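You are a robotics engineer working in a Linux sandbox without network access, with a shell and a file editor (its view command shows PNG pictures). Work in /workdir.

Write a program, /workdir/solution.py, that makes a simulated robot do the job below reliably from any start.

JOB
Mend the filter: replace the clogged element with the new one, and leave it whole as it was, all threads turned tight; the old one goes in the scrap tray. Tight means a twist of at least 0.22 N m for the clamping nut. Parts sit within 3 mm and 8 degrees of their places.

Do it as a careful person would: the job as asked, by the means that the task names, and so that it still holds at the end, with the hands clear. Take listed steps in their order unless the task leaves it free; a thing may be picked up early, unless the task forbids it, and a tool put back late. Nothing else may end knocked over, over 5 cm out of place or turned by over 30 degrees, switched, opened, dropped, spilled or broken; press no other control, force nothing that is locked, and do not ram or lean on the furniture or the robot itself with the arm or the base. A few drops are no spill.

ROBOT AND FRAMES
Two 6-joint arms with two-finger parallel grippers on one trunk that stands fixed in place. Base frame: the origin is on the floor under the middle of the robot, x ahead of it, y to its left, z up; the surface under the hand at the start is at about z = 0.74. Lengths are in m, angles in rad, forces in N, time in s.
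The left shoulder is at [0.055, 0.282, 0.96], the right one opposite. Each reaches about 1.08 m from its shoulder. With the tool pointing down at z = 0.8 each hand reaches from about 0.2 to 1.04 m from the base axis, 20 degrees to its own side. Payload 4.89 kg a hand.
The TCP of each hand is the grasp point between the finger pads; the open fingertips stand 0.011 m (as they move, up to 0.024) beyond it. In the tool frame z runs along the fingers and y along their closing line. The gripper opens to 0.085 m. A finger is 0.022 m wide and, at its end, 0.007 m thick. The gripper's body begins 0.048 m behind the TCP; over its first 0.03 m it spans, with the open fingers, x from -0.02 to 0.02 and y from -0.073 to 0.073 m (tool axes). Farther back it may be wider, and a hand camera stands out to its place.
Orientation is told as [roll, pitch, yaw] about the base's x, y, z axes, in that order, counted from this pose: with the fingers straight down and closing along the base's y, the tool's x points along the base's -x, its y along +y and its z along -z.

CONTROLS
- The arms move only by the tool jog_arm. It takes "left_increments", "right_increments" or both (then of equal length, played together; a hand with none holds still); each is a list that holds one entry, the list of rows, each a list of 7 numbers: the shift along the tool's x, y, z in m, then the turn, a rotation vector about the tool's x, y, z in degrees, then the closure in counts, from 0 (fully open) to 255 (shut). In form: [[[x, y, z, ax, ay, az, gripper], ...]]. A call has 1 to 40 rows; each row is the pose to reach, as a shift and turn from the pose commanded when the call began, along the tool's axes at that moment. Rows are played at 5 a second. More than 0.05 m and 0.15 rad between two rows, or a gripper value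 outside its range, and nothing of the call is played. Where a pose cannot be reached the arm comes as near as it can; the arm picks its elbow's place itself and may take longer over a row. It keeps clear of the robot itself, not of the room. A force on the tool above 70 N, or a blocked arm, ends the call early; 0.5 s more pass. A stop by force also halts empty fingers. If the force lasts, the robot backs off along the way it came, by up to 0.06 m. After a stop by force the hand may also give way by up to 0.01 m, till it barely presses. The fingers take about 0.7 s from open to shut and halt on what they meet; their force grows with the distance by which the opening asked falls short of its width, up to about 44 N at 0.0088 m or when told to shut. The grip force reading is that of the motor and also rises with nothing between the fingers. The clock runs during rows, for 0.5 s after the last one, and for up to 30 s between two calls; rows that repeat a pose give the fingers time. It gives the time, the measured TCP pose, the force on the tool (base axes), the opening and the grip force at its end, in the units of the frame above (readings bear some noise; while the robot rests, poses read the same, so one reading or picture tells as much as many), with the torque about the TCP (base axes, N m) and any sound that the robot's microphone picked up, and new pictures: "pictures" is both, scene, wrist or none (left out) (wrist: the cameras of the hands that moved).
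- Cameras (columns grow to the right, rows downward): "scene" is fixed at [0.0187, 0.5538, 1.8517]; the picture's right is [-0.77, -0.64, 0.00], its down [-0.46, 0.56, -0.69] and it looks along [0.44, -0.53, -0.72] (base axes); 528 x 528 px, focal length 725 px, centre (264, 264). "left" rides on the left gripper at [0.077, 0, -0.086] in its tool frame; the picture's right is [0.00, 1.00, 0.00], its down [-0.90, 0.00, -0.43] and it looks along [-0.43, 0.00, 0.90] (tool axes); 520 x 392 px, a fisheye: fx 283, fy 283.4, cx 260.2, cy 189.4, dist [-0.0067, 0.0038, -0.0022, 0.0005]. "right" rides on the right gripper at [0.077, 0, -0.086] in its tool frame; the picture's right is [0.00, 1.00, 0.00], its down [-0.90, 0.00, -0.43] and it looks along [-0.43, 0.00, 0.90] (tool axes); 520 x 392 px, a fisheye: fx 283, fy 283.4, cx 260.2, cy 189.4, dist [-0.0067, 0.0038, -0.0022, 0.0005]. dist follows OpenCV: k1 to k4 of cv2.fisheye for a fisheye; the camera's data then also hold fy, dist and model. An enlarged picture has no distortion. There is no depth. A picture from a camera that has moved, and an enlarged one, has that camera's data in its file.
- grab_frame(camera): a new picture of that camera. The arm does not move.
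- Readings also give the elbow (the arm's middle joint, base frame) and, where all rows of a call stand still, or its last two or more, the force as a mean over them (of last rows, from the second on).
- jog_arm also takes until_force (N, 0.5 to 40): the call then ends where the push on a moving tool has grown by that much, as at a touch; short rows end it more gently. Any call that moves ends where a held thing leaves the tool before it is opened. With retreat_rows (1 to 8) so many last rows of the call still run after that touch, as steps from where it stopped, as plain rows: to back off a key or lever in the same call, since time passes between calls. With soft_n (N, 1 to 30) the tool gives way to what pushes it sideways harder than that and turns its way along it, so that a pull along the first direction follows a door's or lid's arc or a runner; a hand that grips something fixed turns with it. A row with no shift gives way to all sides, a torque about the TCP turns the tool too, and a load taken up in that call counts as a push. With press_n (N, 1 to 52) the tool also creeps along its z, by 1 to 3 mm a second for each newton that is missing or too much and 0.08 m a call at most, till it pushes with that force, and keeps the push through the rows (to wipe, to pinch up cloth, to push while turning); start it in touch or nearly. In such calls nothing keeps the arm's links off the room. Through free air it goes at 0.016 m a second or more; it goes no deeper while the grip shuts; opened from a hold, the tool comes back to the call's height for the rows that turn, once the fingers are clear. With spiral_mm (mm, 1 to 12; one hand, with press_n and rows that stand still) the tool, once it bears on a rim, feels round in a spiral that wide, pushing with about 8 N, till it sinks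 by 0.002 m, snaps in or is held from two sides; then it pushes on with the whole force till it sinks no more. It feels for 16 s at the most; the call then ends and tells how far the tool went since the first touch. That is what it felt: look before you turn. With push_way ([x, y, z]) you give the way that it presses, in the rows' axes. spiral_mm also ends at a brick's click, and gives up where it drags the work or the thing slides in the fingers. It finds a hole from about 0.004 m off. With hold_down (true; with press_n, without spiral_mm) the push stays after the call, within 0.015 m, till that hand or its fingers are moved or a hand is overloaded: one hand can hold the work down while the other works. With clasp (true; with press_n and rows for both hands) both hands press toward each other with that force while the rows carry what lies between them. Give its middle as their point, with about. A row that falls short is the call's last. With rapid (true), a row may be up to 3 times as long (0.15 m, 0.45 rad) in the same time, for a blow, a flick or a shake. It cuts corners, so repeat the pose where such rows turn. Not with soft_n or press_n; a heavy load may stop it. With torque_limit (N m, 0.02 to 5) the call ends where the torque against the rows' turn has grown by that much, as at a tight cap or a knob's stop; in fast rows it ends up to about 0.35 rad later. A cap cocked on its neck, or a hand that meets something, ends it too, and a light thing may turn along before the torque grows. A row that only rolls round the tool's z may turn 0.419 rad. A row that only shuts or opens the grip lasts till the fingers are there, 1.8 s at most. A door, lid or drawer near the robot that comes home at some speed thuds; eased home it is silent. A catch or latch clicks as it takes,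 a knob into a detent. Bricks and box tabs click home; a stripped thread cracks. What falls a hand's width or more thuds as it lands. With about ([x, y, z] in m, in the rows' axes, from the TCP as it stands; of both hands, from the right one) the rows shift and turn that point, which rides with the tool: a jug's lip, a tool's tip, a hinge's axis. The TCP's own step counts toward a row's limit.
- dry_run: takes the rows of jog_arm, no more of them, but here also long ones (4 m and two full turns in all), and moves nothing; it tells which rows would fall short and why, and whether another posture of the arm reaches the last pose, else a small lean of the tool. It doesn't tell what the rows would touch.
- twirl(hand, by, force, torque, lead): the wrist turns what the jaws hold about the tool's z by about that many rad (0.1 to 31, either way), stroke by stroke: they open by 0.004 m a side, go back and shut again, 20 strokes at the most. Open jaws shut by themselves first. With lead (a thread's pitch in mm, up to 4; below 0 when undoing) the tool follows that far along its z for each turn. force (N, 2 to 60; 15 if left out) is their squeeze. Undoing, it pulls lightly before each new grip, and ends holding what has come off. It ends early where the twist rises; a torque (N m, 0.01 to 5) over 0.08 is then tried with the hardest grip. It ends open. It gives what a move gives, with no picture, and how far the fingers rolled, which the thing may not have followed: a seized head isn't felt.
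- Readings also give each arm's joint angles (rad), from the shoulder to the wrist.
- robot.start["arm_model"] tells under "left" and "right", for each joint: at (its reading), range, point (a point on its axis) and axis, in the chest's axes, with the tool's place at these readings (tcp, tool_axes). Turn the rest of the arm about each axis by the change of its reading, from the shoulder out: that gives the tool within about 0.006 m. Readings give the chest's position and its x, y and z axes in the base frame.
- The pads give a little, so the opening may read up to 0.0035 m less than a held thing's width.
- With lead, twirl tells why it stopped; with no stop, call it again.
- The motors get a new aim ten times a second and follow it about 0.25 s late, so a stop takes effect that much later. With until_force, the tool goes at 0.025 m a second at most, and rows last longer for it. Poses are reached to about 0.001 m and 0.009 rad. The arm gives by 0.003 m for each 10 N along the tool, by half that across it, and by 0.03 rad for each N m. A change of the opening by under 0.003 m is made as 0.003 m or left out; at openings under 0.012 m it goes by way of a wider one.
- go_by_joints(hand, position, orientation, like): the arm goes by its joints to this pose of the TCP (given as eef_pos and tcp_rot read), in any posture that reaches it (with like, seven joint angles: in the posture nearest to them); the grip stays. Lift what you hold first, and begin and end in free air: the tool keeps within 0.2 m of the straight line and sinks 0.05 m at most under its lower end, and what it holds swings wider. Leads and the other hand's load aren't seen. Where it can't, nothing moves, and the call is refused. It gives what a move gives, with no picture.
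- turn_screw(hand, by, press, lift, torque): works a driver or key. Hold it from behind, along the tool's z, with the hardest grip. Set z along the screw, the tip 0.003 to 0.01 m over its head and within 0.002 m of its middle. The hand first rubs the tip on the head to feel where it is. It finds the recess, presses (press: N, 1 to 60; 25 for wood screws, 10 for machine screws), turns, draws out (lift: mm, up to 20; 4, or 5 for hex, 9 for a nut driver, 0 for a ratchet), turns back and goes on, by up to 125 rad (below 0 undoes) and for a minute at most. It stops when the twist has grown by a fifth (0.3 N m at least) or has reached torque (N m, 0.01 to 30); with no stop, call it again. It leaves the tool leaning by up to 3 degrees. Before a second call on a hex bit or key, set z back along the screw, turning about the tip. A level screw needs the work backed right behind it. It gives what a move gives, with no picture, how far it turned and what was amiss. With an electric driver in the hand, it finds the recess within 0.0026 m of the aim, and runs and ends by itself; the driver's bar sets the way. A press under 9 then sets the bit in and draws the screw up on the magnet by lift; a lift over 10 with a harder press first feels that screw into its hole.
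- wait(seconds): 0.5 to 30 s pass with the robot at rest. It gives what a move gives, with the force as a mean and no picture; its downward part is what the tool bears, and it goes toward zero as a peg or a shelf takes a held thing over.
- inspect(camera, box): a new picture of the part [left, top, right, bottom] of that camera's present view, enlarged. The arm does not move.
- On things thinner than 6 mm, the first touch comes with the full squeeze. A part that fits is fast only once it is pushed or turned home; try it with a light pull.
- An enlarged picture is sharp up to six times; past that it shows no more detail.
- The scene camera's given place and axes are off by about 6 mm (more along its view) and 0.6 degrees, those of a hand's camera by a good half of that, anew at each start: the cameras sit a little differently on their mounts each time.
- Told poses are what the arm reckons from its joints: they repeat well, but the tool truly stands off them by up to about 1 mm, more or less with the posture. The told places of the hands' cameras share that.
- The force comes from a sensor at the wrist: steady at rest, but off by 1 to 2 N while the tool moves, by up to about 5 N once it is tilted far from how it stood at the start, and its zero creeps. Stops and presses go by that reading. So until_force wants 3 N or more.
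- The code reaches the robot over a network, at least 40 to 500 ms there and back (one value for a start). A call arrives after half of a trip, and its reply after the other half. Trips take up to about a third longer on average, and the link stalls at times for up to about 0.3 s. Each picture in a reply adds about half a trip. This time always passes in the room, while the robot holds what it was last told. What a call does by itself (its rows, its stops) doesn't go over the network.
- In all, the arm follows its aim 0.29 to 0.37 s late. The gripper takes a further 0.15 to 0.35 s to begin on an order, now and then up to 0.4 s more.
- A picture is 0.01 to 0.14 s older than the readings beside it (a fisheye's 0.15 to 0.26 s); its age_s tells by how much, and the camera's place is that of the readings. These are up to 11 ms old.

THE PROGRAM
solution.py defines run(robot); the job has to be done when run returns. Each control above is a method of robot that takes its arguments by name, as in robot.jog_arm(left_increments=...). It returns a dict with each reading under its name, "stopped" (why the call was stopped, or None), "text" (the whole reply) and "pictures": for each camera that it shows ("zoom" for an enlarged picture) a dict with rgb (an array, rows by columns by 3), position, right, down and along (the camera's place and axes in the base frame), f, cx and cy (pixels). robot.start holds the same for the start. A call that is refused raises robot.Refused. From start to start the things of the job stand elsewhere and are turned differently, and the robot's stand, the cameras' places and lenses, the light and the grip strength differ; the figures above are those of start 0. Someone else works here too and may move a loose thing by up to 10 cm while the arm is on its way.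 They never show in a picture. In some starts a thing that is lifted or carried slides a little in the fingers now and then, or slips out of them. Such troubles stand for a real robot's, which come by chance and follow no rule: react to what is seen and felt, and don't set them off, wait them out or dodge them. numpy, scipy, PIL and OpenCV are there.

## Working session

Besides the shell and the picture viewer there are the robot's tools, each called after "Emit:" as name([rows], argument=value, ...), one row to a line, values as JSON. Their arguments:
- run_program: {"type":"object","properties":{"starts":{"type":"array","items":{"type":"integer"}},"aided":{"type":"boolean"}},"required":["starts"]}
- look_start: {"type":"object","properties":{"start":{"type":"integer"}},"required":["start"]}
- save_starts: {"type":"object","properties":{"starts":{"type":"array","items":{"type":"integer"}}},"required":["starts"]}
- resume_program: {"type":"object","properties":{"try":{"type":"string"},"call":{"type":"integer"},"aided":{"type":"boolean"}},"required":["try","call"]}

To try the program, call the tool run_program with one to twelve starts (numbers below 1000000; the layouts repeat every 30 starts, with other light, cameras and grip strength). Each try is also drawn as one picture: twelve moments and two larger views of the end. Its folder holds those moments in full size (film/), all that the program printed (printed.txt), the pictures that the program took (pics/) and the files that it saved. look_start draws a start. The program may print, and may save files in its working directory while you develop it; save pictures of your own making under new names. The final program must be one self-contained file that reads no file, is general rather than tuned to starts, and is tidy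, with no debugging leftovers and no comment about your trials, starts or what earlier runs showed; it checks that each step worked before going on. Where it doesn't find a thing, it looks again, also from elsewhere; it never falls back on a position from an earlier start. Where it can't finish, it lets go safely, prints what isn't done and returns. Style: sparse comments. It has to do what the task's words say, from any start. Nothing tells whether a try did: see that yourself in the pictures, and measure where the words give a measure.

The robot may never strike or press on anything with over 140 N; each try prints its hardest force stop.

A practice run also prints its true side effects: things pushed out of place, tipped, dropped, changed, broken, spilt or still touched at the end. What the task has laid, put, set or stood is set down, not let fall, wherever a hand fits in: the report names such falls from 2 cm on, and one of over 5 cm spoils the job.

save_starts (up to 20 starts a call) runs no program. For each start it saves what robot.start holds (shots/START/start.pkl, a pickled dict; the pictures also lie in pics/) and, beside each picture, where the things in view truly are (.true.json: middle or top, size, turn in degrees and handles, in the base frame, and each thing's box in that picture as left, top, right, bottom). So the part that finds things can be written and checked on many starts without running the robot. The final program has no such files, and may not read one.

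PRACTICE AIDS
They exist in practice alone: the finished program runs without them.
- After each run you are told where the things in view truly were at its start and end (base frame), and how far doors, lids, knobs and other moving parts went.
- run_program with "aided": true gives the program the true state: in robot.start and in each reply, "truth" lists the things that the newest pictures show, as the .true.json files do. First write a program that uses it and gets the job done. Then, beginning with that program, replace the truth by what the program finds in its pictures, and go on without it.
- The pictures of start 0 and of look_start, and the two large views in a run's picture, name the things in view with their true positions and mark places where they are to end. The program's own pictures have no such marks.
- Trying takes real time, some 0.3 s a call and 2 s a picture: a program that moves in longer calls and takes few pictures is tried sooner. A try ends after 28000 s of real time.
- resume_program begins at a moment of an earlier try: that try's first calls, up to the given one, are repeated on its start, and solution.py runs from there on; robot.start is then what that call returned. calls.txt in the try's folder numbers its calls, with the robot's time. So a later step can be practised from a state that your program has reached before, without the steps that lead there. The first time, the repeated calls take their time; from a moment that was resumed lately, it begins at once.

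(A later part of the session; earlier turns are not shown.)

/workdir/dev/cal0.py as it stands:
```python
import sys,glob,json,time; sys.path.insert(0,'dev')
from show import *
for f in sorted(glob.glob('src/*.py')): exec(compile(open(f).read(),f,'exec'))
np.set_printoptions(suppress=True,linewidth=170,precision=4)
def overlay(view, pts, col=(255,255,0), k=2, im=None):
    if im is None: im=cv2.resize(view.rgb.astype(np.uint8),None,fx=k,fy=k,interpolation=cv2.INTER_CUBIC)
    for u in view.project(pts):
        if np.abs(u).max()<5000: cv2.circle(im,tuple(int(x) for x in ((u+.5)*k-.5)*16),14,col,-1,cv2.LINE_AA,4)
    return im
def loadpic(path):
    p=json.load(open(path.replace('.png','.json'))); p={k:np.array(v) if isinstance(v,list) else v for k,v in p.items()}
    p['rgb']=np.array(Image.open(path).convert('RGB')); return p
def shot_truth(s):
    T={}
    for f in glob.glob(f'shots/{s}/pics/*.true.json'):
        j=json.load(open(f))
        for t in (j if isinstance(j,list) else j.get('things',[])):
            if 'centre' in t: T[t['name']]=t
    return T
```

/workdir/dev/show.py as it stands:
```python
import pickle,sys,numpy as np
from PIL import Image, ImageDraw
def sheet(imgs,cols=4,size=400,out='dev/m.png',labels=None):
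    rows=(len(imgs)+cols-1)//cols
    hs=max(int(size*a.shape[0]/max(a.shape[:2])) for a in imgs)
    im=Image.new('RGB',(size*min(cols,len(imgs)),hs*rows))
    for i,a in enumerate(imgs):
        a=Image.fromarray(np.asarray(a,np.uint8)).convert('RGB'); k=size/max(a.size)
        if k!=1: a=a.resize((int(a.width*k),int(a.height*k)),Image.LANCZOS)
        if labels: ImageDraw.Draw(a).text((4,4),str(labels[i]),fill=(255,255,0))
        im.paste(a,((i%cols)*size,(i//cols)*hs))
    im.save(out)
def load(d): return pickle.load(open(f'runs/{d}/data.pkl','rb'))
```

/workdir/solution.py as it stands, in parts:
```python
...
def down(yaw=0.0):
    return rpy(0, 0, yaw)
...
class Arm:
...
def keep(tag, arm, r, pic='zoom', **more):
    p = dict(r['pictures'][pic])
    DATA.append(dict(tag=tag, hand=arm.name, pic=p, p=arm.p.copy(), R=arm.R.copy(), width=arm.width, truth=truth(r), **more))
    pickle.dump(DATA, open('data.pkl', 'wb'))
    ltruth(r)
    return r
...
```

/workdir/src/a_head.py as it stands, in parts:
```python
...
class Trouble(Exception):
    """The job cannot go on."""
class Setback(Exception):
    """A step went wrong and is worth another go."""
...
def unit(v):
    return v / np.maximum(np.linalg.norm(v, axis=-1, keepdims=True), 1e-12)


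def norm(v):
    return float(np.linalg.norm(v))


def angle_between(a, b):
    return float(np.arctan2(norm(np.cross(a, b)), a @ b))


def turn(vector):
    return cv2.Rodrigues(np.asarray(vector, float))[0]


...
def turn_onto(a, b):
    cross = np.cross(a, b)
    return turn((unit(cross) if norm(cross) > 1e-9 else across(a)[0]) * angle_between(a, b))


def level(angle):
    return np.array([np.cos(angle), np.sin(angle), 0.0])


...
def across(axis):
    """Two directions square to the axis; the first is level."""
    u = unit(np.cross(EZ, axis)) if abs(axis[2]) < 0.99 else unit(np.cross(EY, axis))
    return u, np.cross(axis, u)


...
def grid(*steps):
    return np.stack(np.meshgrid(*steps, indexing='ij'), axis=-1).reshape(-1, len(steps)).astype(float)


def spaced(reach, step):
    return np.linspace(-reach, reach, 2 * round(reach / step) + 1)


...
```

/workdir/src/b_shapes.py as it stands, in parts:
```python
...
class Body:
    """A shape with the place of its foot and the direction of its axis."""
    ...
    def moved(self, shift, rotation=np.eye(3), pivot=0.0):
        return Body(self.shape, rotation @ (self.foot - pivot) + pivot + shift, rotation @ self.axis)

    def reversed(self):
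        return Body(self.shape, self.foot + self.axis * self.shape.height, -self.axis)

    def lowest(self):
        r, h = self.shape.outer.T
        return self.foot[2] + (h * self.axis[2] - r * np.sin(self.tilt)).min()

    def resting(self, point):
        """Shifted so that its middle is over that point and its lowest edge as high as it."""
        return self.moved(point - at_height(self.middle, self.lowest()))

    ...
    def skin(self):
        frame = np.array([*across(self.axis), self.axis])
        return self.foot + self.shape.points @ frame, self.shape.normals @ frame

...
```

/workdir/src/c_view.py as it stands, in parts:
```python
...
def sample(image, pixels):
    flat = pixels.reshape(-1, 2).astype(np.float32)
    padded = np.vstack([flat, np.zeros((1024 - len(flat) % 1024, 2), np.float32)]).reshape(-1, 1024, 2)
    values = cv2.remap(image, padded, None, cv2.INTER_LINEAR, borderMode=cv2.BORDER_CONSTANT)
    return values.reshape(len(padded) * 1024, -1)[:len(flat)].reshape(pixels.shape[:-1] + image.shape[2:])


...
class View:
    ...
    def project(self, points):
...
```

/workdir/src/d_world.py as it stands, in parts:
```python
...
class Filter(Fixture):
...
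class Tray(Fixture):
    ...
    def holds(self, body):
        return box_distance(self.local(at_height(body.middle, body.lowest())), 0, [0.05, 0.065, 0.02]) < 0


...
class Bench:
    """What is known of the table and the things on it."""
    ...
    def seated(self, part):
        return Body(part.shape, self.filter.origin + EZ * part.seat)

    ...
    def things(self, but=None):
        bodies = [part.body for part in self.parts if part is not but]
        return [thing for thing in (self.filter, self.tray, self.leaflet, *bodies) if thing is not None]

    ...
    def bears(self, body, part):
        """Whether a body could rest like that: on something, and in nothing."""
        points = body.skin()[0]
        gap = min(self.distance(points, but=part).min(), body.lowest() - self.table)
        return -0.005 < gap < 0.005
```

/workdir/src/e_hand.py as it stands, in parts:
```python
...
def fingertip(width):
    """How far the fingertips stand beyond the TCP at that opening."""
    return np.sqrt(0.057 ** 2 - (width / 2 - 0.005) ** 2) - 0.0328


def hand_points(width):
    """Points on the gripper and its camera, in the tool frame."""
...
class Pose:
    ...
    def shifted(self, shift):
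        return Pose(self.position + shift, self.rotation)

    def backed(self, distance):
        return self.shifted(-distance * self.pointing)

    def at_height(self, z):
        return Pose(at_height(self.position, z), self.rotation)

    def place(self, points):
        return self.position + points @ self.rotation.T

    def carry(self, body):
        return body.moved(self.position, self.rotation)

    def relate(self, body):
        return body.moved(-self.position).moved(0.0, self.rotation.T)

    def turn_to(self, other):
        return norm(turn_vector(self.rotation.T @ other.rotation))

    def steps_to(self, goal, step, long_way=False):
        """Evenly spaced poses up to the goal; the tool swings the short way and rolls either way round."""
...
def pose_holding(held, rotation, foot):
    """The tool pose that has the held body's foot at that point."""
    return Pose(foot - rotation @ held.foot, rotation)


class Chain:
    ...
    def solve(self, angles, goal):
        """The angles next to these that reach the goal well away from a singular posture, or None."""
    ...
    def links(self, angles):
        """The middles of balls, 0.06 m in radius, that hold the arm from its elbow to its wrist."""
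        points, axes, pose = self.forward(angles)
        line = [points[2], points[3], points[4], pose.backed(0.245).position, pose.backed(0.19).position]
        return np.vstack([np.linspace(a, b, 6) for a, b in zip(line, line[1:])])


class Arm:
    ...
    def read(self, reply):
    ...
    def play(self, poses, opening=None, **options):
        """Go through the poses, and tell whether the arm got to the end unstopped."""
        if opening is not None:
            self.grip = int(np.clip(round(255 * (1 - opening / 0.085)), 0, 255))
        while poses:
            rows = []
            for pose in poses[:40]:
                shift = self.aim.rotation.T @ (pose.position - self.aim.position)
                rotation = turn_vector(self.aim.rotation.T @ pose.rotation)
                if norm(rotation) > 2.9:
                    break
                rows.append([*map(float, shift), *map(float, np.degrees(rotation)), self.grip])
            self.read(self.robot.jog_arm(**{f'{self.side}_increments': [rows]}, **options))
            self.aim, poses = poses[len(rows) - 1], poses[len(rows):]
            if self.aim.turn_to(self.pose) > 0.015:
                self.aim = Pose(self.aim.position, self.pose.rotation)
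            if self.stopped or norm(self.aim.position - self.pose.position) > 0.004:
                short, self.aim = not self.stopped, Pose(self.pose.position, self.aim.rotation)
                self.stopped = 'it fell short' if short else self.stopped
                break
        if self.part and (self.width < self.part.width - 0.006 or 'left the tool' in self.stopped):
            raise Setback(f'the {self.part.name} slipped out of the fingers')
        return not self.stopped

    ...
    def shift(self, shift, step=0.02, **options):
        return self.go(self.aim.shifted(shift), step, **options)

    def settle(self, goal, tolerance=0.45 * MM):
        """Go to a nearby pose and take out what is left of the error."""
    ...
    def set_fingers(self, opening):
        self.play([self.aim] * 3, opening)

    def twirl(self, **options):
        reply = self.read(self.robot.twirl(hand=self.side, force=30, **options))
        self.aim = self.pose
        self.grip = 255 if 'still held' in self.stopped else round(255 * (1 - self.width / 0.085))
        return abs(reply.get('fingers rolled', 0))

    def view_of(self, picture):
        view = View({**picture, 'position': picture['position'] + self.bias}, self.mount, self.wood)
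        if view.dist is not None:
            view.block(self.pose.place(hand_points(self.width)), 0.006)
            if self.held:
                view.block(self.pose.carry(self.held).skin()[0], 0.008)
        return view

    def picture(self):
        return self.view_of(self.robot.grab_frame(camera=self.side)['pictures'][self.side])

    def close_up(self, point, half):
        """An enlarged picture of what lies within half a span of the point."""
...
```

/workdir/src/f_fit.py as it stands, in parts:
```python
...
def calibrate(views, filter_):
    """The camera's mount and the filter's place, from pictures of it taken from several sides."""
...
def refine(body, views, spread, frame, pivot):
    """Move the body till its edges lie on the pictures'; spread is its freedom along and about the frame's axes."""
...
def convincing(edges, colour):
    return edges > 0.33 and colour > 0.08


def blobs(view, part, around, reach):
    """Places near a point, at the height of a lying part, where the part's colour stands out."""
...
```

```bash
cd /workdir; cat > src/g_plan.py <<'E'
# ---------------------------------------------------------------- planning

MOST_TILT = np.radians(63)
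SLANTS = np.radians([0, 30, 45, 60, 90, 120, 135, 150, 180])
NEUTRAL = Pose(np.zeros(3), down())


class Planner:
    """Chooses ways, grasps and places that keep clear of the things on the bench."""

    def __init__(self, bench):
        self.bench = bench

    def room(self, poses, points):
        return self.bench.room(np.array([pose.place(points) for pose in poses]))

    def follow(self, arm, angles, poses, links=True):
        """The joint angles after these poses; None if one is out of reach or brings a link too near a thing."""
        for pose in poses:
            angles = arm.chain.solve(angles, pose)
            if angles is None or links and self.bench.room(arm.chain.links(angles)) < 0.065:
                return None
        return angles

    def reach(self, arm, start, angles, goal):
        """Whether the tool must roll the long way to the goal, and the joint angles there; None if out of reach."""
        for long_way in (False, True):
            there = self.follow(arm, angles, start.steps_to(goal, 0.08, long_way), links=False)
            if there is not None:
                return (long_way, there) if self.follow(arm, there, [goal]) is not None else None
        return None

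    def route(self, arm, goal, opening=None):
        """Poses that lead up, over whatever is in the way, and down to the goal; or None."""
        start, way = arm.aim, self.reach(arm, arm.aim, arm.angles, goal)
        if way is None:
            return None
        points = hand_points(min(max(arm.width, opening or 0), 0.085))
        if arm.held:
            points = np.vstack([points, arm.held.skin()[0][::3]])
        near_start, near_goal = (min(0.018, self.room([pose], points) - 0.003) for pose in (start, goal))
        for height in max(start.position[2], goal.position[2]) + np.arange(0, 0.36, 0.02):
            up, over = start.at_height(height), goal.at_height(height)
            if self.room(up.steps_to(over, 0.025, way[0]), points) < 0.018:
                continue
            poses = start.steps_to(up, 0.04) + up.steps_to(over, 0.04, way[0]) + over.steps_to(goal, 0.04)
            if (self.room(start.steps_to(up, 0.015), points) < near_start
                    or self.room(over.steps_to(goal, 0.015), points) < near_goal):
                return None
            if self.follow(arm, arm.angles, poses) is not None:
                return poses
        return None

    def grasps(self, part, slant):
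        """Clear (pose, opening) pairs, best first, with the fingers at that angle to the part's axis."""
        body, options = part.body, []
        pinch = np.interp(slant, np.radians([60, 120]), part.band[::-1])
        depth = part.depth if slant == 0 else 0.011
        shut, (u, v) = hand_points(part.width), across(body.axis)
        ends = [body, body.reversed()] if part.two_ended else [body]
        for end, spin, sign in itertools.product(ends, np.arange(24) * np.pi / 12, (1, -1) if slant else (1,)):
            y = np.cos(spin) * u + np.sin(spin) * v
            z = sign * np.sin(slant) * np.cross(end.axis, y) - np.cos(slant) * end.axis
            if angle_between(z, -EZ) > MOST_TILT:
                continue
            pose = Pose(end.foot + end.axis * pinch - z * depth, np.c_[np.cross(y, z), y, z])
            sunk = self.bench.table + 1.5 * MM - pose.place(shut)[:, 2].min()
            if sunk > 0.011:
                continue
            pose = pose.shifted(EZ * max(sunk, 0))
            for gap in (0.022, 0.012):
                room = self.room([pose.backed(d) for d in (0, 0.015, 0.03, 0.05)], hand_points(part.width + gap))
                if room > 0.0035:
                    beside = self.bench.distance(pose.place(hand_points(part.width + gap)), but=part).min()
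                    cost = 0.003 * pose.turn_to(NEUTRAL) + 0.03 * abs(y[2]) - min(beside, 0.02) - gap
                    options.append((cost, pose, part.width + gap, end))
                    break
        return [option[1:] for option in sorted(options, key=lambda option: option[0])]

    def landings(self, part, held, spot, near=NEUTRAL, drop=0.001):
        """Clear tool poses that rest the held part on a spot, as upright as the grasp allows."""
        slant = angle_between(held.axis, -EZ)
        axis = EZ if slant < MOST_TILT else EX if slant < np.pi / 2 + MOST_TILT else -EZ
        rotation = turn_onto(held.axis, axis)
        if axis is EX:
            rotation = turn(EX * -np.arctan2(rotation[1, 2], -rotation[2, 2])) @ rotation
        shut, opened = hand_points(part.width), hand_points(part.width + 0.02)
        turned = [Pose(np.zeros(3), turn(EZ * yaw) @ rotation) for yaw in np.arange(24) * np.pi / 12]
        for pose in sorted(turned, key=near.turn_to):
            body = pose.carry(held)
            pose = pose.shifted(body.resting(spot).foot - body.foot)
            sunk = spot[2] + MM - pose.place(shut)[:, 2].min()
            if sunk < drop and self.bench.distance(body.resting(spot + EZ * 0.02).skin()[0], but=part).min() > 0.008:
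                pose = pose.shifted(EZ * max(sunk, 0))
                points = np.array([pose.backed(d).place(opened) for d in (0.005, 0.03, 0.06)])
                if self.bench.distance(points, but=part).min() > 0.005:
                    yield pose

    def spots(self, part, roomy):
        """Free places in front of the filter that both hands reach, best first."""
        origin = self.bench.filter.origin
        spots = grid(np.arange(0.38, 0.66, 0.02), np.arange(-0.2, 0.15, 0.02), [self.bench.table])
        free = self.bench.distance(spots + EZ * 0.01, but=part)
        cost = np.linalg.norm(spots - origin + [0.15, 0.04, 0], axis=1) + 5 * np.maximum(0.085 + 0.05 * roomy - free, 0)
        chosen = []
        for i in np.argsort(cost):
            if free[i] > 0.06 and all(norm(spots[i] - other) > 0.06 for other in chosen):
                chosen.append(spots[i])
        return chosen[:8]

    def grasp(self, arms, part):
        """The most upright grasp that an arm can make and from which it can put the part down again."""
        for slant in SLANTS:
            options = self.grasps(part, slant)
            for arm, (pose, opening, end) in itertools.product(arms, options[:12]):
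                way = self.reach(arm, arm.aim, arm.angles, pose)
                above_it = pose.backed(standoff(pose, end))
                if way is None or self.route(arm, above_it, opening) is None:
                    continue
                landings = (landing for spot in self.spots(part, slant > 0)[:3]
                            for landing in itertools.islice(self.landings(part, pose.relate(end), spot), 8))
                if any(self.reach(arm, pose, way[1], landing) for landing in landings):
                    part.body = end
                    return arm, pose, opening
        raise Trouble(f'no hand can get at the {part.name}')


def standoff(pose, body):
    """How far the tool backs off from a grasp to have its fingertips well clear of the body."""
    return 0.045 - ((body.skin()[0] - pose.position) @ pose.pointing).min()


E
cat > src/h_job.py <<'E'
# ---------------------------------------------------------------- the job

PITCH = 1.25
THREAD_ENGAGED = 0.007
TIGHT = 0.3


class Job:
    def __init__(self, robot):
        self.robot, self.bench = robot, Bench()
        self.plan = Planner(self.bench)
        self.right, self.left = Arm(robot, 'right'), Arm(robot, 'left')
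        self.last_seen = {}

    # ---- moving

    def arms_for(self, point):
        return [self.left, self.right] if point[1] > 0.12 else [self.right, self.left]

    def travel(self, arm, goal, opening=None):
        """Go to the goal with the other arm out of the way; False if there is no way there."""
        poses = self.plan.route(arm, goal, opening)
        if poses is None:
            return False
        if goal is not arm.home:
            self.go_home(self.left if arm is self.right else self.right)
        if not arm.play(poses + poses[-1:], opening):
            raise Setback(f'the {arm.side} arm was held up: {arm.stopped}')
        return True

    def go_home(self, arm):
        if norm(arm.pose.position - arm.home.position) > 0.01 and not self.travel(arm, arm.home):
            arm.go(arm.aim.at_height(arm.home.position[2]))
            self.travel(arm, arm.home)

    def release(self, arm, distance):
        opening = min(max(arm.width, arm.part.width + 0.02 if arm.part else 0.04), 0.085)
        arm.part = arm.held = None
        arm.set_fingers(opening)
        arm.go(arm.aim.backed(distance), 0.02)

    # ---- looking

    def lookouts(self, near):
        """Pictures from high above a place, then from all round it."""
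        for offset in ((-0.06, 0), (0.1, 0), (0.03, 0.18), (0.03, -0.18), (-0.2, 0), (-0.15, 0.28), (-0.15, -0.28),
                       (0.15, 0.3), (0.15, -0.3)):
            stand = at_height(np.clip(near[:2] + offset, [0.36, -0.5], [0.8, 0.5]), self.bench.table + 0.33)
            for arm in self.arms_for(stand):
                if self.travel(arm, Pose(stand, down()), 0.085):
                    yield arm.picture()
                    break

    def survey(self):
        """Find the filter, the tray and the leaflet."""
        bench, arms = self.bench, (self.right, self.left)
        views = [arm.view_of(self.robot.start['pictures'][arm.side]) for arm in arms]
        for arm, view in zip(arms, views):
            pixels = view.project(grid(np.arange(0.3, 0.7, 0.01), spaced(0.4, 0.01), [bench.table]))
            arm.wood = view.wood = np.median(sample(view.rgb, pixels[sample(view.open, pixels) > 0.99]), axis=0)
        middle = np.array([0.68, 0, bench.table])
        for x, y in ((0.55, 0.2), (0.7, 0.25), (0.45, 0.3), (0.6, 0.42), (None, None)):
            found = [kind.find(views, middle, 0.36) for kind in (Filter, Tray, Leaflet)]
            if min(score for _, score in found) > 0.55 or x is None:
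                break
            for arm, side in zip(arms, (-1, 1)):
                arm.go(Pose([x, side * y, bench.table + 0.4], down()))
            views = [arm.picture() for arm in arms]
        bench.filter, bench.tray, bench.leaflet = (thing if score > 0.5 else None for thing, score in found)
        if bench.filter is None or bench.tray is None:
            raise Trouble('the filter or the scrap tray is not to be seen')
        self.note_whole_filter()

    def note_whole_filter(self):
        for part in self.bench.parts:
            if part is not self.bench.new:
                part.body = self.bench.seated(part)

    def gauge(self, arm):
        """Measure how the arm's camera sits and where this arm finds the filter."""
        bench, filter_ = self.bench, self.bench.filter
        height = Filter.NUT_SEAT + NUT.height
        for rise in (0.04, 0.05, 0.06):
            views = []
            for yaw in (-1.7, 1.7, 0):
                if self.travel(arm, Pose(filter_.origin + EZ * (height + rise), down(yaw)), 0.085):
                    views.append(arm.close_up(filter_.origin + EZ * 0.1, 0.078))
            mount, found, score = calibrate(views, filter_) if len(views) > 1 else (None, None, 0)
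            if score > 0.5:
                break
        else:
            raise Trouble(f'the {arm.side} hand cannot make out the filter')
        top = found.origin + EZ * (height + fingertip(0))
        arm.go(Pose(top + EZ * 0.015, down()), opening=0)
        if arm.shift(-EZ * 0.03, 0.0012, until_force=3):
            raise Trouble('the clamping nut is not where it was seen')
        error = arm.pose.position[2] - top[2]
        arm.shift(EZ * 0.03)
        arm.mount = mount + np.r_[EZ * error @ views[-1].told_axes, 0, 0, 0]
        return Filter(found.origin + EZ * error, found.yaw)

    def get_bearings(self):
        bench = self.bench
        self.survey()
        bench.filter = self.gauge(self.left)
        bench.table = bench.filter.origin[2]
        self.note_whole_filter()
        self.right.bias = bench.filter.origin - self.gauge(self.right).origin
        view = next(self.lookouts(bench.filter.origin))
        for name in ('tray', 'leaflet'):
            thing = getattr(bench, name)
            if thing:
                found, score = thing.find([view], at_height(thing.origin, bench.table), 0.03)
                setattr(bench, name, found if score > 0.6 else thing)

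    def confirm(self, arm, part):
        """Look closely at where the part should be and note how it lies; its body is None if it isn't there."""
        body = part.body
        view = arm.close_up(body.middle, part.shape.size + 0.016)
        if self.bench.on_rod(body):
            shifts = grid(spaced(0.003, 0.001), spaced(0.003, 0.001), spaced(0.009, 0.0015))
            guesses, spread = [body], STACKED
        else:
            shifts, spread = grid(spaced(0.014, 0.0014), spaced(0.014, 0.0014), [0]), RESTING
            yaws = spaced(0.24, 0.08) if np.sin(body.tilt) > 0.3 else [0]
            guesses = [body.moved(0.0, turn(EZ * yaw), body.middle) for yaw in yaws]
        found, edges, colour = fit(part, [view], guesses, shifts, 0.0014, spread)[0]
        self.last_seen[part] = body.middle
        part.body = found if convincing(edges, colour) else None
        return part.body is not None

    def close_ups(self, part, point, height):
        """Enlarged pictures of a place from two sides."""
        views, yaws = [], []
        for rise, arm, yaw in itertools.product((0, 0.05, 0.11, 0.19), self.arms_for(point), (0, 1.3, -1.3, 2.3, -2.3)):
            pose = Pose(at_height(point, height + rise), down(yaw))
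            sight = np.linspace(pose.place(np.array([0.077, 0, -0.086])), point, 30)[:-4]
            if (len(views) < 2 and yaw not in yaws and self.plan.room([pose], hand_points(0.085)) > 0.02
                    and self.bench.distance(sight).min() > 0.003 and self.travel(arm, pose, 0.085)):
                views.append(arm.close_up(point, part.shape.size + 0.045))
                yaws.append(yaw)
        return views

    def examine(self, part, point):
        """The part's pose if it rests near that point, in any way; else None."""
        bench, shape = self.bench, part.shape
        views = self.close_ups(part, point, bench.table + 2 * shape.size + 0.06)
        if not views:
            return None
        floors = [0, Filter.PLATE, Filter.BLOCK] if bench.filter.distance(point) < 0.04 else [0]
        step, eye = max(0.002, shape.size / 16), views[0].eye
        shifts = grid(spaced(0.04, step), spaced(0.04, step), [0])
        for tilts in (part.tilts, np.radians([20, 40, 60, 75] + [105, 120, 140, 160] * (not part.two_ended))):
            guesses = []
            for tilt, floor in itertools.product(tilts, floors):
                count = max(1, round(np.sin(tilt) * np.pi * shape.size / step))
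                yaws = np.arange(count) * np.pi / count * (1 if part.two_ended and np.cos(tilt) < 0.01 else 2)
                for yaw in yaws:
                    body = Body(shape, point, level(yaw) * np.sin(tilt) + EZ * np.cos(tilt))
                    body = body.resting(at_height(point, bench.table + floor))
                    along_sight = (point - eye) * (body.middle - point)[2] / (point - eye)[2]
                    guesses.append(body.moved(at_height(along_sight, 0)))
            for body, edges, colour in fit(part, views, guesses, shifts, step, LOOSE, count=8):
                if convincing(edges, colour) and bench.bears(body, part):
                    return self.squared(part, body, views)
        return None

    def squared(self, part, body, views):
        """The body in the stable pose on the table that it is next to, if the pictures agree."""
        tilt = min(part.tilts, key=lambda stable: abs(stable - body.tilt))
        if abs(tilt - body.tilt) > 0.1 or abs(body.lowest() - self.bench.table) > 0.003:
            return body
        axis = unit(at_height(body.axis, 0)) * np.sin(tilt) + EZ * np.cos(tilt)
        stable = Body(part.shape, body.foot, axis).resting(at_height(body.middle, self.bench.table))
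        stable, score = refine(stable, views, RESTING, np.eye(3), stable.middle)
        return stable if score > refine(body, views, LOOSE, np.eye(3), body.middle)[1] - 0.05 else body

    def examine_rod(self, part):
        """The part's pose if it sits or hangs on the rod; else None."""
        seat = self.bench.seated(part)
        tip = self.bench.filter.origin + EZ * Filter.ROD
        views = self.close_ups(part, seat.foot + EZ * part.shape.height + EX * 0, tip[2] + 0.06)
        leans = [np.zeros(3)] + [0.12 * level(a) for a in np.arange(8) * np.pi / 4]
        guesses = [seat.moved(0.0, turn(lean), seat.middle) for lean in leans]
        shifts = grid(spaced(0.006, 0.002), spaced(0.006, 0.002), np.arange(0, 0.04, 0.002))
        for body, edges, colour in fit(part, views, guesses, shifts, 0.002, LOOSE, count=3) if views else ():
            if convincing(edges, colour) and self.bench.on_rod(body) and body.foot[2] > seat.foot[2] - 0.003:
                return Body(part.shape, body.foot) if body.tilt < 0.05 else body
        return None

    def find(self, part):
        """Search for a part, beginning where it was last seen."""
        bench, tried = self.bench, []
        near = at_height(self.last_seen.get(part, bench.filter.origin + EY * 0.14), bench.table)
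        if norm(near - bench.filter.origin) < 0.05:
            part.body = self.examine_rod(part)
        for view in self.lookouts(near) if part.body is None else ():
            ranked = []
            for strength, point in blobs(view, part, near, 0.45):
                sight = np.linspace(view.eye, point, 80)
                behind = [thing for thing in bench.things() if thing.distance(sight).min() < 0.004]
                if (all(thing in (bench.filter, bench.tray) for thing in behind) and 0.2 < point[0] < 1
                        and abs(point[1]) < 0.55 and all(norm(point - other) > 0.025 for other in tried)):
                    ranked.append((strength * 0.3 ** len(behind) * np.exp(-norm(point - near) / 0.3), point))
            for _, point in sorted(ranked, key=lambda pair: -pair[0])[:2]:
                tried.append(point)
                part.body = self.examine(part, point)
                if part.body:
                    return
        if part.body is None:
            raise Trouble(f'the {part.name} is not to be found')

    def see_held(self, arm):
        """Measure how the part sits in the fingers."""
        part, body, frame = arm.part, arm.pose.carry(arm.held), arm.pose.rotation
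        views = [arm.close_up(body.middle, part.shape.size + 0.012)]
        pinch = np.clip((arm.pose.backed(-0.012).position - body.foot) @ body.axis, *part.band)
        pivot = body.foot + body.axis * pinch
        found, score = refine(body, views, GRIPPED, frame, pivot)
        guesses = [body.moved(0.0, turn(frame[:, 1] * angle), pivot) for angle in spaced(0.42, 0.06)]
        shifts = grid(spaced(0.009, 0.001), [0], np.arange(-0.006, 0.018, 0.001)) @ frame.T
        slid, slid_score, _ = fit(part, views, guesses, shifts, 0.001, GRIPPED, frame, pinch, count=3)[0]
        if slid_score > score + 0.05:
            found, score = slid, slid_score
        if score > 0.25:
            arm.held = arm.pose.relate(found)

    def look_down_on(self, arm, point):
        """A picture from straight above the point, whatever the hand holds; None if there is no way there."""
        for rise, yaw in itertools.product((0.19, 0.25, 0.31), (0, 0.8, -0.8)):
            pose = Pose(point + level(yaw) * 0.06 + EZ * rise, down(yaw))
            points = np.vstack([hand_points(0.085), *([arm.held.skin()[0]] if arm.held else [])])
            if self.plan.room([pose], points) > 0.02 and self.travel(arm, pose):
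                return arm.picture()
        return None

    # ---- handling

    def take(self, part, goal):
        """Grip the part and lift it clear, if possible with an arm that reaches the goal."""
        for _ in range(5):
            if part.body is None:
                self.find(part)
            arms = sorted(self.arms_for(part.body.middle), key=lambda arm: not self.reaches(arm, goal))
            arm, pose, opening = self.plan.grasp(arms, part)
            planned, distance = part.body, standoff(pose, part.body)
            self.travel(arm, pose.backed(distance), opening)
            if not self.confirm(arm, part):
                continue
            body = part.body if part.body.axis @ planned.axis > 0 else part.body.reversed()
            if norm(body.middle - planned.middle) < 0.004 and angle_between(body.axis, planned.axis) < 0.1:
                break
        else:
            raise Setback(f'the {part.name} does not stay in one place')
        rotation = turn_onto(planned.axis, body.axis) if body.tilt > 0.05 else np.eye(3)
        pose = Pose(body.middle + rotation @ (pose.position - planned.middle), rotation @ pose.rotation)
        on_rod = self.bench.on_rod(body)
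        arm.settle(pose.backed(distance))
        arrived = arm.shift(pose.pointing * distance, 0.005, until_force=6)
        arrived = arrived or norm(arm.pose.position - pose.position) < 0.003
        if arrived and on_rod and part is self.bench.nut:
            self.unscrew(arm, pose)
        elif arrived:
            arm.set_fingers(0)
        part.body = None
        if not arrived or abs(arm.width - part.width) > 0.004:
            arm.play([arm.aim] * 3, opening)
            arm.go(arm.aim.backed(distance), 0.02)
            raise Setback(f'the fingers did not get the {part.name}')
        held = pose.relate(body)
        arm.part, arm.held = part, held.moved(-EY * held.middle[1])
        self.lift(arm, on_rod)
        return arm

    def reaches(self, arm, point):
        return self.plan.reach(arm, arm.aim, arm.angles, Pose(point + EZ * 0.25, down())) is not None

    def lift(self, arm, on_rod):
        foot, before = arm.pose.carry(arm.held).foot, arm.aim
        rise = self.bench.filter.origin[2] + Filter.ROD + 0.02 - foot[2] if on_rod else 0.03
        if not arm.shift(EZ * rise, 0.02, until_force=20):
            name = arm.part.name
            arm.go(before, 0.005, until_force=20)
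            self.release(arm, 0.06)
            raise Setback(f'the {name} is caught')

    def set_down(self, arm, spot):
        """Rest the held part on the spot and let it go; False if the hand cannot get there."""
        part = arm.part
        landings = itertools.islice(self.plan.landings(part, arm.held, spot, drop=0.006), 12)
        if not any(self.travel(arm, landing.shifted(EZ * 0.03)) for landing in landings):
            return False
        self.see_held(arm)
        landing = next(self.plan.landings(part, arm.held, spot, arm.aim, drop=0.012), None)
        if landing is None or landing.turn_to(arm.aim) > 0.7:
            return False
        arm.go(landing.shifted(EZ * 0.012), 0.02)
        if arm.shift(-EZ * 0.03, 0.002, until_force=3.5):
            return False
        body = arm.pose.carry(arm.held)
        self.release(arm, standoff(arm.pose, body))
        part.body = body.resting(at_height(body.middle, spot[2]))
        if not self.confirm(arm, part):
            raise Setback(f'the {part.name} did not stay where it was put')
        return True

    def park(self, arm):
        """Put the held part on a bare place of the table."""
        part = arm.part
        for spot in self.plan.spots(part, not is_square(arm.held)):
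            view = self.look_down_on(arm, spot)
            if view and is_bare(view, spot) and self.set_down(arm, spot):
                return
        raise Trouble(f'there is no free place for the {part.name}')

    def find_tray(self, arm):
        bench = self.bench
        for offset in ((0, 0, 0), (0, 0.08, 0.05), (-0.1, 0, 0.05), (0, -0.1, 0.05), (-0.15, 0.1, 0.1)):
            view = self.look_down_on(arm, bench.tray.origin + offset)
            tray, score = Tray.find([view], bench.tray.origin, 0.14) if view else (None, 0)
            if score > 0.62:
                bench.tray = tray
                return tray
        raise Trouble('the scrap tray is not to be found')

    def scrap(self, arm):
        part = arm.part
        if not self.set_down(arm, self.find_tray(arm).origin + EZ * Tray.FLOOR):
            self.park(arm)
        if not self.find_tray(arm).holds(part.body):
            raise Setback(f'the {part.name} is not in the tray')

    def slip_on(self, arm, rest):
        """Lower the held part over the rod until its foot is as high as rest; False if it won't go."""
        origin = self.bench.filter.origin
        foot = origin + EZ * (Filter.ROD + 0.01)
        for _ in range(3):
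            if not self.travel(arm, pose_holding(arm.held, down(), foot + EZ * 0.015)):
                return False
            self.see_held(arm)
            if not is_square(arm.held):
                return False
            arm.settle(pose_holding(arm.held, turn_onto(down() @ arm.held.axis, EZ) @ down(), foot))
            for felt in range(3):
                arm.shift(EZ * (rest - 0.006 - arm.pose.carry(arm.held).foot[2]), 0.004, until_force=6)
                if arm.pose.carry(arm.held).foot[2] < rest + 0.0025:
                    return True
                if felt < 2:
                    arm.play([arm.aim] * 2, press_n=8, spiral_mm=3, push_way=list(map(float, -arm.aim.rotation[2])))
            self.lift(arm, True)
        return False

    def put_on(self, arm):
        """Put the held part in its place on the filter."""
        part, seat = arm.part, self.bench.seated(arm.part)
        is_nut = part is self.bench.nut
        if not self.slip_on(arm, seat.foot[2] + THREAD_ENGAGED * is_nut):
            self.park(arm)
            raise Setback(f'the {part.name} does not go on')
        distance = standoff(arm.pose, arm.pose.carry(arm.held))
        if is_nut:
            self.screw_down(arm)
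        self.release(arm, distance)
        part.body = seat
        if not self.confirm(arm, part) or norm(part.body.foot - seat.foot) > 0.002:
            raise Setback(f'the {part.name} is not on its seat')
        part.body = seat

    # ---- the nut

    def unscrew(self, arm, pose):
        turned = 0.0
        for _ in range(8):
            turned += arm.twirl(by=-31, lead=-PITCH, torque=1.0)
            if 'still held' in arm.stopped or 'nothing' in arm.stopped:
                return
            self.follow_nut(arm, pose.position + EZ * min(turned * PITCH * MM / 2 / np.pi, THREAD_ENGAGED))
        raise Trouble('the clamping nut does not come off')

    def screw_down(self, arm):
        start, turned = arm.pose.position, 0.0
        self.last_seen[arm.part] = start
        arm.part = arm.held = None
        for _ in range(8):
            turned += arm.twirl(by=31, lead=PITCH, torque=TIGHT)
            if 'twist' in arm.stopped or 'nothing' in arm.stopped:
                return
            self.follow_nut(arm, start - EZ * min(turned * PITCH * MM / 2 / np.pi, THREAD_ENGAGED))

    def follow_nut(self, arm, position):
        arm.settle(Pose(position, turn_onto(arm.aim.pointing, -EZ) @ arm.aim.rotation), 0.7 * MM)

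    def prove_tight(self):
        """Turn the nut on, slowly, until it stands the twist."""
        nut, arm = self.bench.nut, self.right
        position = nut.body.foot + EZ * (nut.band[0] + nut.depth)
        self.travel(arm, Pose(position + EZ * 0.035, down()), nut.width + 0.02)
        arm.settle(Pose(position + EZ * 0.035, down()))
        arm.shift(-EZ * 0.035, 0.005, until_force=6)
        for _ in range(10):
            start, slack = arm.aim, arm.torque[2]
            arm.set_fingers(0)
            limit = float(max(TIGHT - (arm.torque[2] - slack), 0.03))
            arm.play([Pose(start.position, start.rotation @ turn(EZ * a)) for a in np.arange(1, 41) * 0.015], torque_limit=limit)
            twist = arm.torque[2] - slack
            arm.set_fingers(nut.width + 0.02)
            arm.go(start)
            if twist > TIGHT - 0.04:
                arm.shift(EZ * 0.05)
                return
        raise Trouble('the clamping nut does not come tight')

    # ---- the steps

    def bring(self, part, deliver, goal):
        """Take the part and deliver it. A part that lies askew is first stood up; one that is lost is searched for."""
        for _ in range(16):
            try:
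                arm = self.take(part, goal)
                if is_square(arm.held) and self.reaches(arm, goal):
                    return deliver(arm)
                self.park(arm)
            except Setback as setback:
                print(f'Trying again: {setback}.')
                self.regain(part)
        raise Trouble(f'the {part.name} could not be brought to its place')

    def regain(self, part):
        for arm in (self.right, self.left):
            if arm.part and arm.width < part.width - 0.006 or 'left the tool' in arm.stopped:
                self.last_seen[part] = arm.pose.position
                arm.part = arm.held = None
                arm.go(arm.aim.backed(0.06), 0.02)
            elif arm.part:
                self.park(arm)

    def mend(self):
        bench = self.bench
        self.get_bearings()
        self.find(bench.new)
        rod = bench.filter.origin
        for part in (bench.nut, bench.washer, bench.cover, bench.retainer):
            self.bring(part, self.park, rod)
        self.bring(bench.old, self.scrap, bench.tray.origin)
        for part in (bench.new, bench.retainer, bench.cover, bench.washer, bench.nut):
            self.bring(part, self.put_on, rod)
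        self.prove_tight()

    def let_go(self):
        for arm in (self.right, self.left):
            if arm.part:
                arm.shift(-EZ * (arm.pose.position[2] - self.bench.table), 0.004, until_force=4)
                self.release(arm, 0.08)
            self.go_home(arm)


def is_square(held):
    return angle_between(held.axis, -EZ) < 0.3


def is_bare(view, spot):
    points = grid(spaced(0.05, 0.002), spaced(0.05, 0.002), [0])
    pixels = view.project(spot + points[np.linalg.norm(points, axis=1) < 0.05])
    seen = sample(view.open, pixels)
    return seen.mean() > 0.3 and sample(view.colour('wood'), pixels).sum() > 0.97 * seen.sum()


def run(robot):
    job = Job(robot)
    try:
        job.mend()
        print('The filter is mended.')
    except (Trouble, Setback, robot.Refused) as trouble:
        print(f'Not done: {trouble}.')
    job.let_go()
E
cat > dev/trace.py <<'E'


# ================= practice wrapper (not part of the final program)
import pickle as _pk, time as _tm, traceback as _tb, functools as _ft, sys as _sys
np.set_printoptions(suppress=True, linewidth=200, precision=4)
_LOG = [None]; _TRUTH = {}; _REC = []; _N = [0]
def _log(*a):
    print(*a, file=_LOG[0], flush=True)
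def _b(b):
    return 'None' if b is None else f'mid={b.middle.round(4)} ax={b.axis.round(3)}'
class _Robot:
    def __init__(s, robot):
        s._r, s.start, s.Refused = robot, robot.start, robot.Refused
        s._keep('start', {}, robot.start)
    def _keep(s, name, kw, r):
        d = dict(r)
        d['pictures'] = {k: {**p, 'rgb': cv2.imencode('.png', np.asarray(p['rgb']))[1]} for k, p in (r.get('pictures') or {}).items()}
        if _REC is not None:
            with open('rec.pkl', 'ab') as f: _pk.dump((name, kw, d), f)
        for t in r.get('truth', []):
            if 'centre' in t: _TRUTH[t['name']] = (_N[0], t)
    def __getattr__(s, name):
        def call(**kw):
            _N[0] += 1
            try: r = getattr(s._r, name)(**kw)
            except s.Refused as e:
                _log(_N[0], name, 'REFUSED', e, kw); raise
            s._keep(name, kw, r)
            h = kw.get('hand') or kw.get('camera') or ('left' if 'left_increments' in kw else 'right')
            opts = {k: v for k, v in kw.items() if 'increments' not in k and k not in ('hand', 'camera')}
            if h + '_eef_pos' in r:
                rows = kw.get(h + '_increments', [[]])[0]
                extra = [l for l in r['text'].split('\n') if not l.startswith(('left', 'right', 'chest', 'time', 'stopped'))]
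                _log(f"{_N[0]:4d} {r['time']:.1f} {name[:4]} {h[0]} n={len(rows)} g={rows[-1][6] if rows else ''}", opts or '', 'p', r[h + '_eef_pos'], 'rot', r[h + '_tcp_rot'], 'F', r[h + '_wrist_force'], 'T', r[h + '_wrist_torque'], 'w', r[h + '_width'], (r['stopped'] or '')[:110], extra or '')
            else:
                _log(f'{_N[0]:4d} {name} {h[0]}', opts or '', r['text'][:300] if name == 'dry_run' else '')
            return r
        return call
_TN = {'clamping nut': 'nut', 'sealing washer': 'washer', 'cover': 'cover', 'retainer': 'retainer', 'clogged element': 'clogged', 'new element': 'new element'}
def _true(part):
    for k, (n, t) in _TRUTH.items():
        if _TN[part.name] in k and 'goal' not in k and ('nut' not in k or 'clamping' in k) and n >= _N[0] - 1: return f" TRUE {t['centre']} tilt {t.get('tilt')} yaw {t.get('yaw')}"
    return ''
def _wrap(owner, name, after=None, before=None):
    f = owner[name] if isinstance(owner, dict) else getattr(owner, name)
    @_ft.wraps(f)
    def g(*a, **k):
        if before: before(*a, **k)
        t = _tm.process_time(); r = f(*a, **k)
        if after: _log(f'     > {name}', after(r, *a, **k), f'[{_tm.process_time() - t:.1f}s]')
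        return r
    if isinstance(owner, dict): owner[name] = g
    else: setattr(owner, name, g)
_G = globals()
_wrap(_G, 'calibrate', lambda r, *a: f'mount {(r[0][:3] * 1e3).round(1)} {np.degrees(r[0][3:]).round(2)} o {r[1].origin} score {r[2]:.2f}')
_wrap(_G, 'fit', lambda r, part, *a, **k: f'{part.name} ' + ' | '.join(f'{_b(b)} e={e:.2f} c={c:.2f}' for b, e, c in r[:2]) + _true(part))
_wrap(Job, 'gauge', lambda r, s, arm: f'{arm.side} {r.origin}')
_wrap(Job, 'survey', lambda r, s: ' '.join(f'{t.origin} {t.yaw:.2f}' for t in (s.bench.filter, s.bench.tray, s.bench.leaflet) if t))
_wrap(Job, 'see_held', lambda r, s, arm: f'{arm.part.name} tool: {_b(arm.held)} world: {_b(arm.pose.carry(arm.held))}' + _true(arm.part), lambda s, arm: _log('     < held', _b(arm.held)))
_wrap(Job, 'find', lambda r, s, part: f'{part.name} {_b(part.body)}', lambda s, part: _log('=== find', part.name, s.last_seen.get(part)))
_wrap(Job, 'examine', None, lambda s, part, point: _log('     < examine', point))
_wrap(Job, 'find_tray', lambda r, s, arm: f'{r.origin} {r.yaw:.2f} {_TRUTH.get("scrap tray", (0, {}))[1].get("centre")}')
_wrap(Job, 'bring', None, lambda s, part, deliver, goal: _log('=== bring', part.name, deliver.__name__))
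_wrap(Job, 'regain', None, lambda s, part: _log('=== SETBACK', _sys.exc_info()[1]))
_wrap(Planner, 'grasp', lambda r, s, arms, part: f'{r[0].side} p={r[1].position} z={r[1].pointing.round(2)} x={r[1].rotation[:, 0].round(2)} open={r[2]:.3f}')
_wrap(_G, 'is_bare', lambda r, v, spot: f'{spot} {r}')
_run = run
def run(robot):
    _LOG[0] = open('log.txt', 'w') if _REC is not None else _sys.stdout
    try: _G.get('_main', _run)(_Robot(robot))
    except Exception:
        _log(_tb.format_exc()); print(_tb.format_exc()[-600:])
E
cat > dev/build.sh <<'E'
#!/bin/bash
cd /workdir; if [ "$1" = final ]; then cat src/*.py > solution.py; else cat src/*.py dev/trace.py "$@" > solution.py; fi; python3 -m py_compile solution.py; wc -l solution.py
E
chmod +x dev/build.sh; dev/build.sh
cat > dev/replay.py <<'E'
"""replay a recorded run offline with the current source: python3 dev/replay.py RUN [extra files]"""
exec(open('dev/cal0.py').read()); exec(compile(open('dev/trace.py').read(),'dev/trace.py','exec'))
def records(run):
    out=[]
    with open(f'runs/{run}/rec.pkl','rb') as f:
        while True:
            try: out.append(pickle.load(f))
            except EOFError: return out
def decode(r):
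    return {**r,'pictures':{k:{**p,'rgb':cv2.imdecode(p['rgb'],1)} for k,p in r['pictures'].items()}}
class Diverged(BaseException): pass
class Replay:
    class Refused(Exception): pass
    def __init__(s,run): s.rec=records(run); s.start=decode(s.rec[0][2]); s.i=0
    def __getattr__(s,name):
        def call(**kw):
            s.i+=1
            if s.i>=len(s.rec) or s.rec[s.i][0]!=name: raise Diverged(f'{s.i} {name}')
            return decode(s.rec[s.i][2])
        return call
if __name__=='__main__':
    _REC=None
    for f in sys.argv[2:]: exec(compile(open(f).read(),f,'exec'))
    try: run(Replay(sys.argv[1]))
    except Diverged as e: print('diverged at',e)
E
```

```text
1466 solution.py
```

Emit:
run_program(starts=[1], aided=true)

```text
start 1: the program ran to its end; ended at 10 s after 2 calls; force stops 0; side effects: none; picture: runs/018_start1/film.png
truly, at the start (base frame, m): new element middle [0.523, 0.095, 0.772], turned 150.0 degrees; filter cover middle [0.595, 0.04, 0.829], turned -90.0 degrees; sealing washer middle [0.595, 0.04, 0.88], turned -90.0 degrees; clamping nut middle [0.595, 0.04, 0.897], turned -90.0 degrees; scrap tray top [0.625, -0.2, 0.744], turned -90.0 degrees; leaflet middle [0.779, 0.124, 0.873], turned -83.0 degrees; scrap tray middle [0.625, -0.2, 0.757], turned -90.0 degrees
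truly, at the end (base frame, m): new element middle [0.523, 0.095, 0.772], turned 150.0 degrees; filter cover middle [0.595, 0.04, 0.829], turned -90.0 degrees; sealing washer middle [0.595, 0.04, 0.88], turned -90.0 degrees; clamping nut middle [0.595, 0.04, 0.897], turned -90.0 degrees; scrap tray top [0.625, -0.2, 0.744], turned -90.0 degrees; leaflet middle [0.779, 0.124, 0.873], turned -83.0 degrees
Not done: the right arm was held up: stopped in row 11 (right hand): the arm was blocked; the commanded pose is now the measured one.
  File "solution.py", line 1373, in let_go
    self.go_home(arm)
    ~~~~~~~~~~~~^^^^^
  File "solution.py", line 951, in go_home
    if norm(arm.pose.position - arm.home.position) > 0.01 and not self.travel(arm, arm.home):
                                                                  ~~~~~~~~~~~^^^^^^^^^^^^^^^
  File "solution.py", line 947, in travel
    raise Setback(f'the {arm.side} arm was held up: {arm.stopped}')
<run_path>.Setback: the right arm was held up: stopped in row 3 (right hand): the arm was blocked (forearm on something outside); the commanded pose is now the measured one
```

```bash
cd /workdir; cat runs/018_start1/log.txt | cut -c1-330 | head; python3 - <<'E'
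exec(open('dev/replay.py').read().split("if __name__")[0])
R=records('018_start1')
for n,k,r in R: print(n, r['right_joint angles'], r['right_elbow'], r['right_eef_pos'], r['left_eef_pos'])
print(np.array(R[1][1]['right_increments'][0]))
E
wc -l src/*
```

```text
     > survey [0.5942 0.0414 0.74  ] 0.02 [ 0.6227 -0.2056  0.74  ] 0.00 [0.68   0.1127 0.74  ] 0.15 [4.9s]
   1 7.6 jog_ r n=12 g=0  p [0.4385, -0.4726, 1.0996] rot [0.007, -0.005, 0.007] F [0.0, -0.2, 0.3] T [0.01, 0.01, 0.01] w 0.085 stopped in row 11 (right hand): the arm was blocked; the commanded pose is now the measured one ['the right forearm leant on something, up to 31 N', 'stops so far: 1']
   2 9.6 jog_ r n=4 g=0  p [0.4335, -0.4671, 1.0997] rot [0.0, -0.002, 0.01] F [0.2, -0.2, 0.3] T [0.01, 0.02, 0.0] w 0.085 stopped in row 3 (right hand): the arm was blocked (forearm on something outside); the commanded pose is now t ['the right forearm leant on something, up to 68 N', 'hardest press of base, trunk or arm so fa
Traceback (most recent call last):
  File "solution.py", line 1464, in run
    try: _G.get('_main', _run)(_Robot(robot))
         ~~~~~~~~~~~~~~~~~~~~~^^^^^^^^^^^^^^^
  File "solution.py", line 1394, in run
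    job.let_go()
    ~~~~~~~~~~^^
start [0.103, 0.246, 0.0, 1.412, 1.66, 1.571, 0.103] [0.1632, -0.4019, 1.372] [0.6372, -0.2257, 1.0952] [0.616, 0.2046, 1.1052]
jog_arm [-0.503, -0.323, 0.0, 1.948, 1.628, 1.562, -0.51] [-0.0548, -0.3492, 1.363] [0.4385, -0.4726, 1.0996] [0.616, 0.2047, 1.1056]
jog_arm [-0.489, -0.337, 0.0, 1.957, 1.623, 1.569, -0.499] [-0.061, -0.3479, 1.3612] [0.4335, -0.4671, 1.0997] [0.616, 0.2037, 1.1056]
[[ 0.      0.     -0.0048  0.      0.      0.      0.    ]
 [ 0.0241 -0.0305 -0.0048  0.      0.      0.      0.    ]
 [ 0.0483 -0.061  -0.0048  0.      0.      0.      0.    ]
 [ 0.0724 -0.0914 -0.0048  0.      0.      0.      0.    ]
 [ 0.0965 -0.1219 -0.0048  0.      0.      0.      0.    ]
 [ 0.1207 -0.1524 -0.0048  0.      0.      0.      0.    ]
 [ 0.1448 -0.1829 -0.0048  0.      0.      0.      0.    ]
 [ 0.1689 -0.2133 -0.0048  0.      0.      0.      0.    ]
 [ 0.1931 -0.2438 -0.0048  0.      0.      0.      0.    ]
 [ 0.2172 -0.2743 -0.0048  0.      0.      0.      0.    ]
 [ 0.2172 -0.2743 -0.0048  0.      0.      0.      0.    ]
 [ 0.2172 -0.2743 -0.0048  0.      0.      0.      0.    ]]
   95 src/a_head.py
   97 src/b_shapes.py
  139 src/c_view.py
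  164 src/d_world.py
  198 src/e_hand.py
   94 src/f_fit.py
  132 src/g_plan.py
  475 src/h_job.py
 1394 total
```

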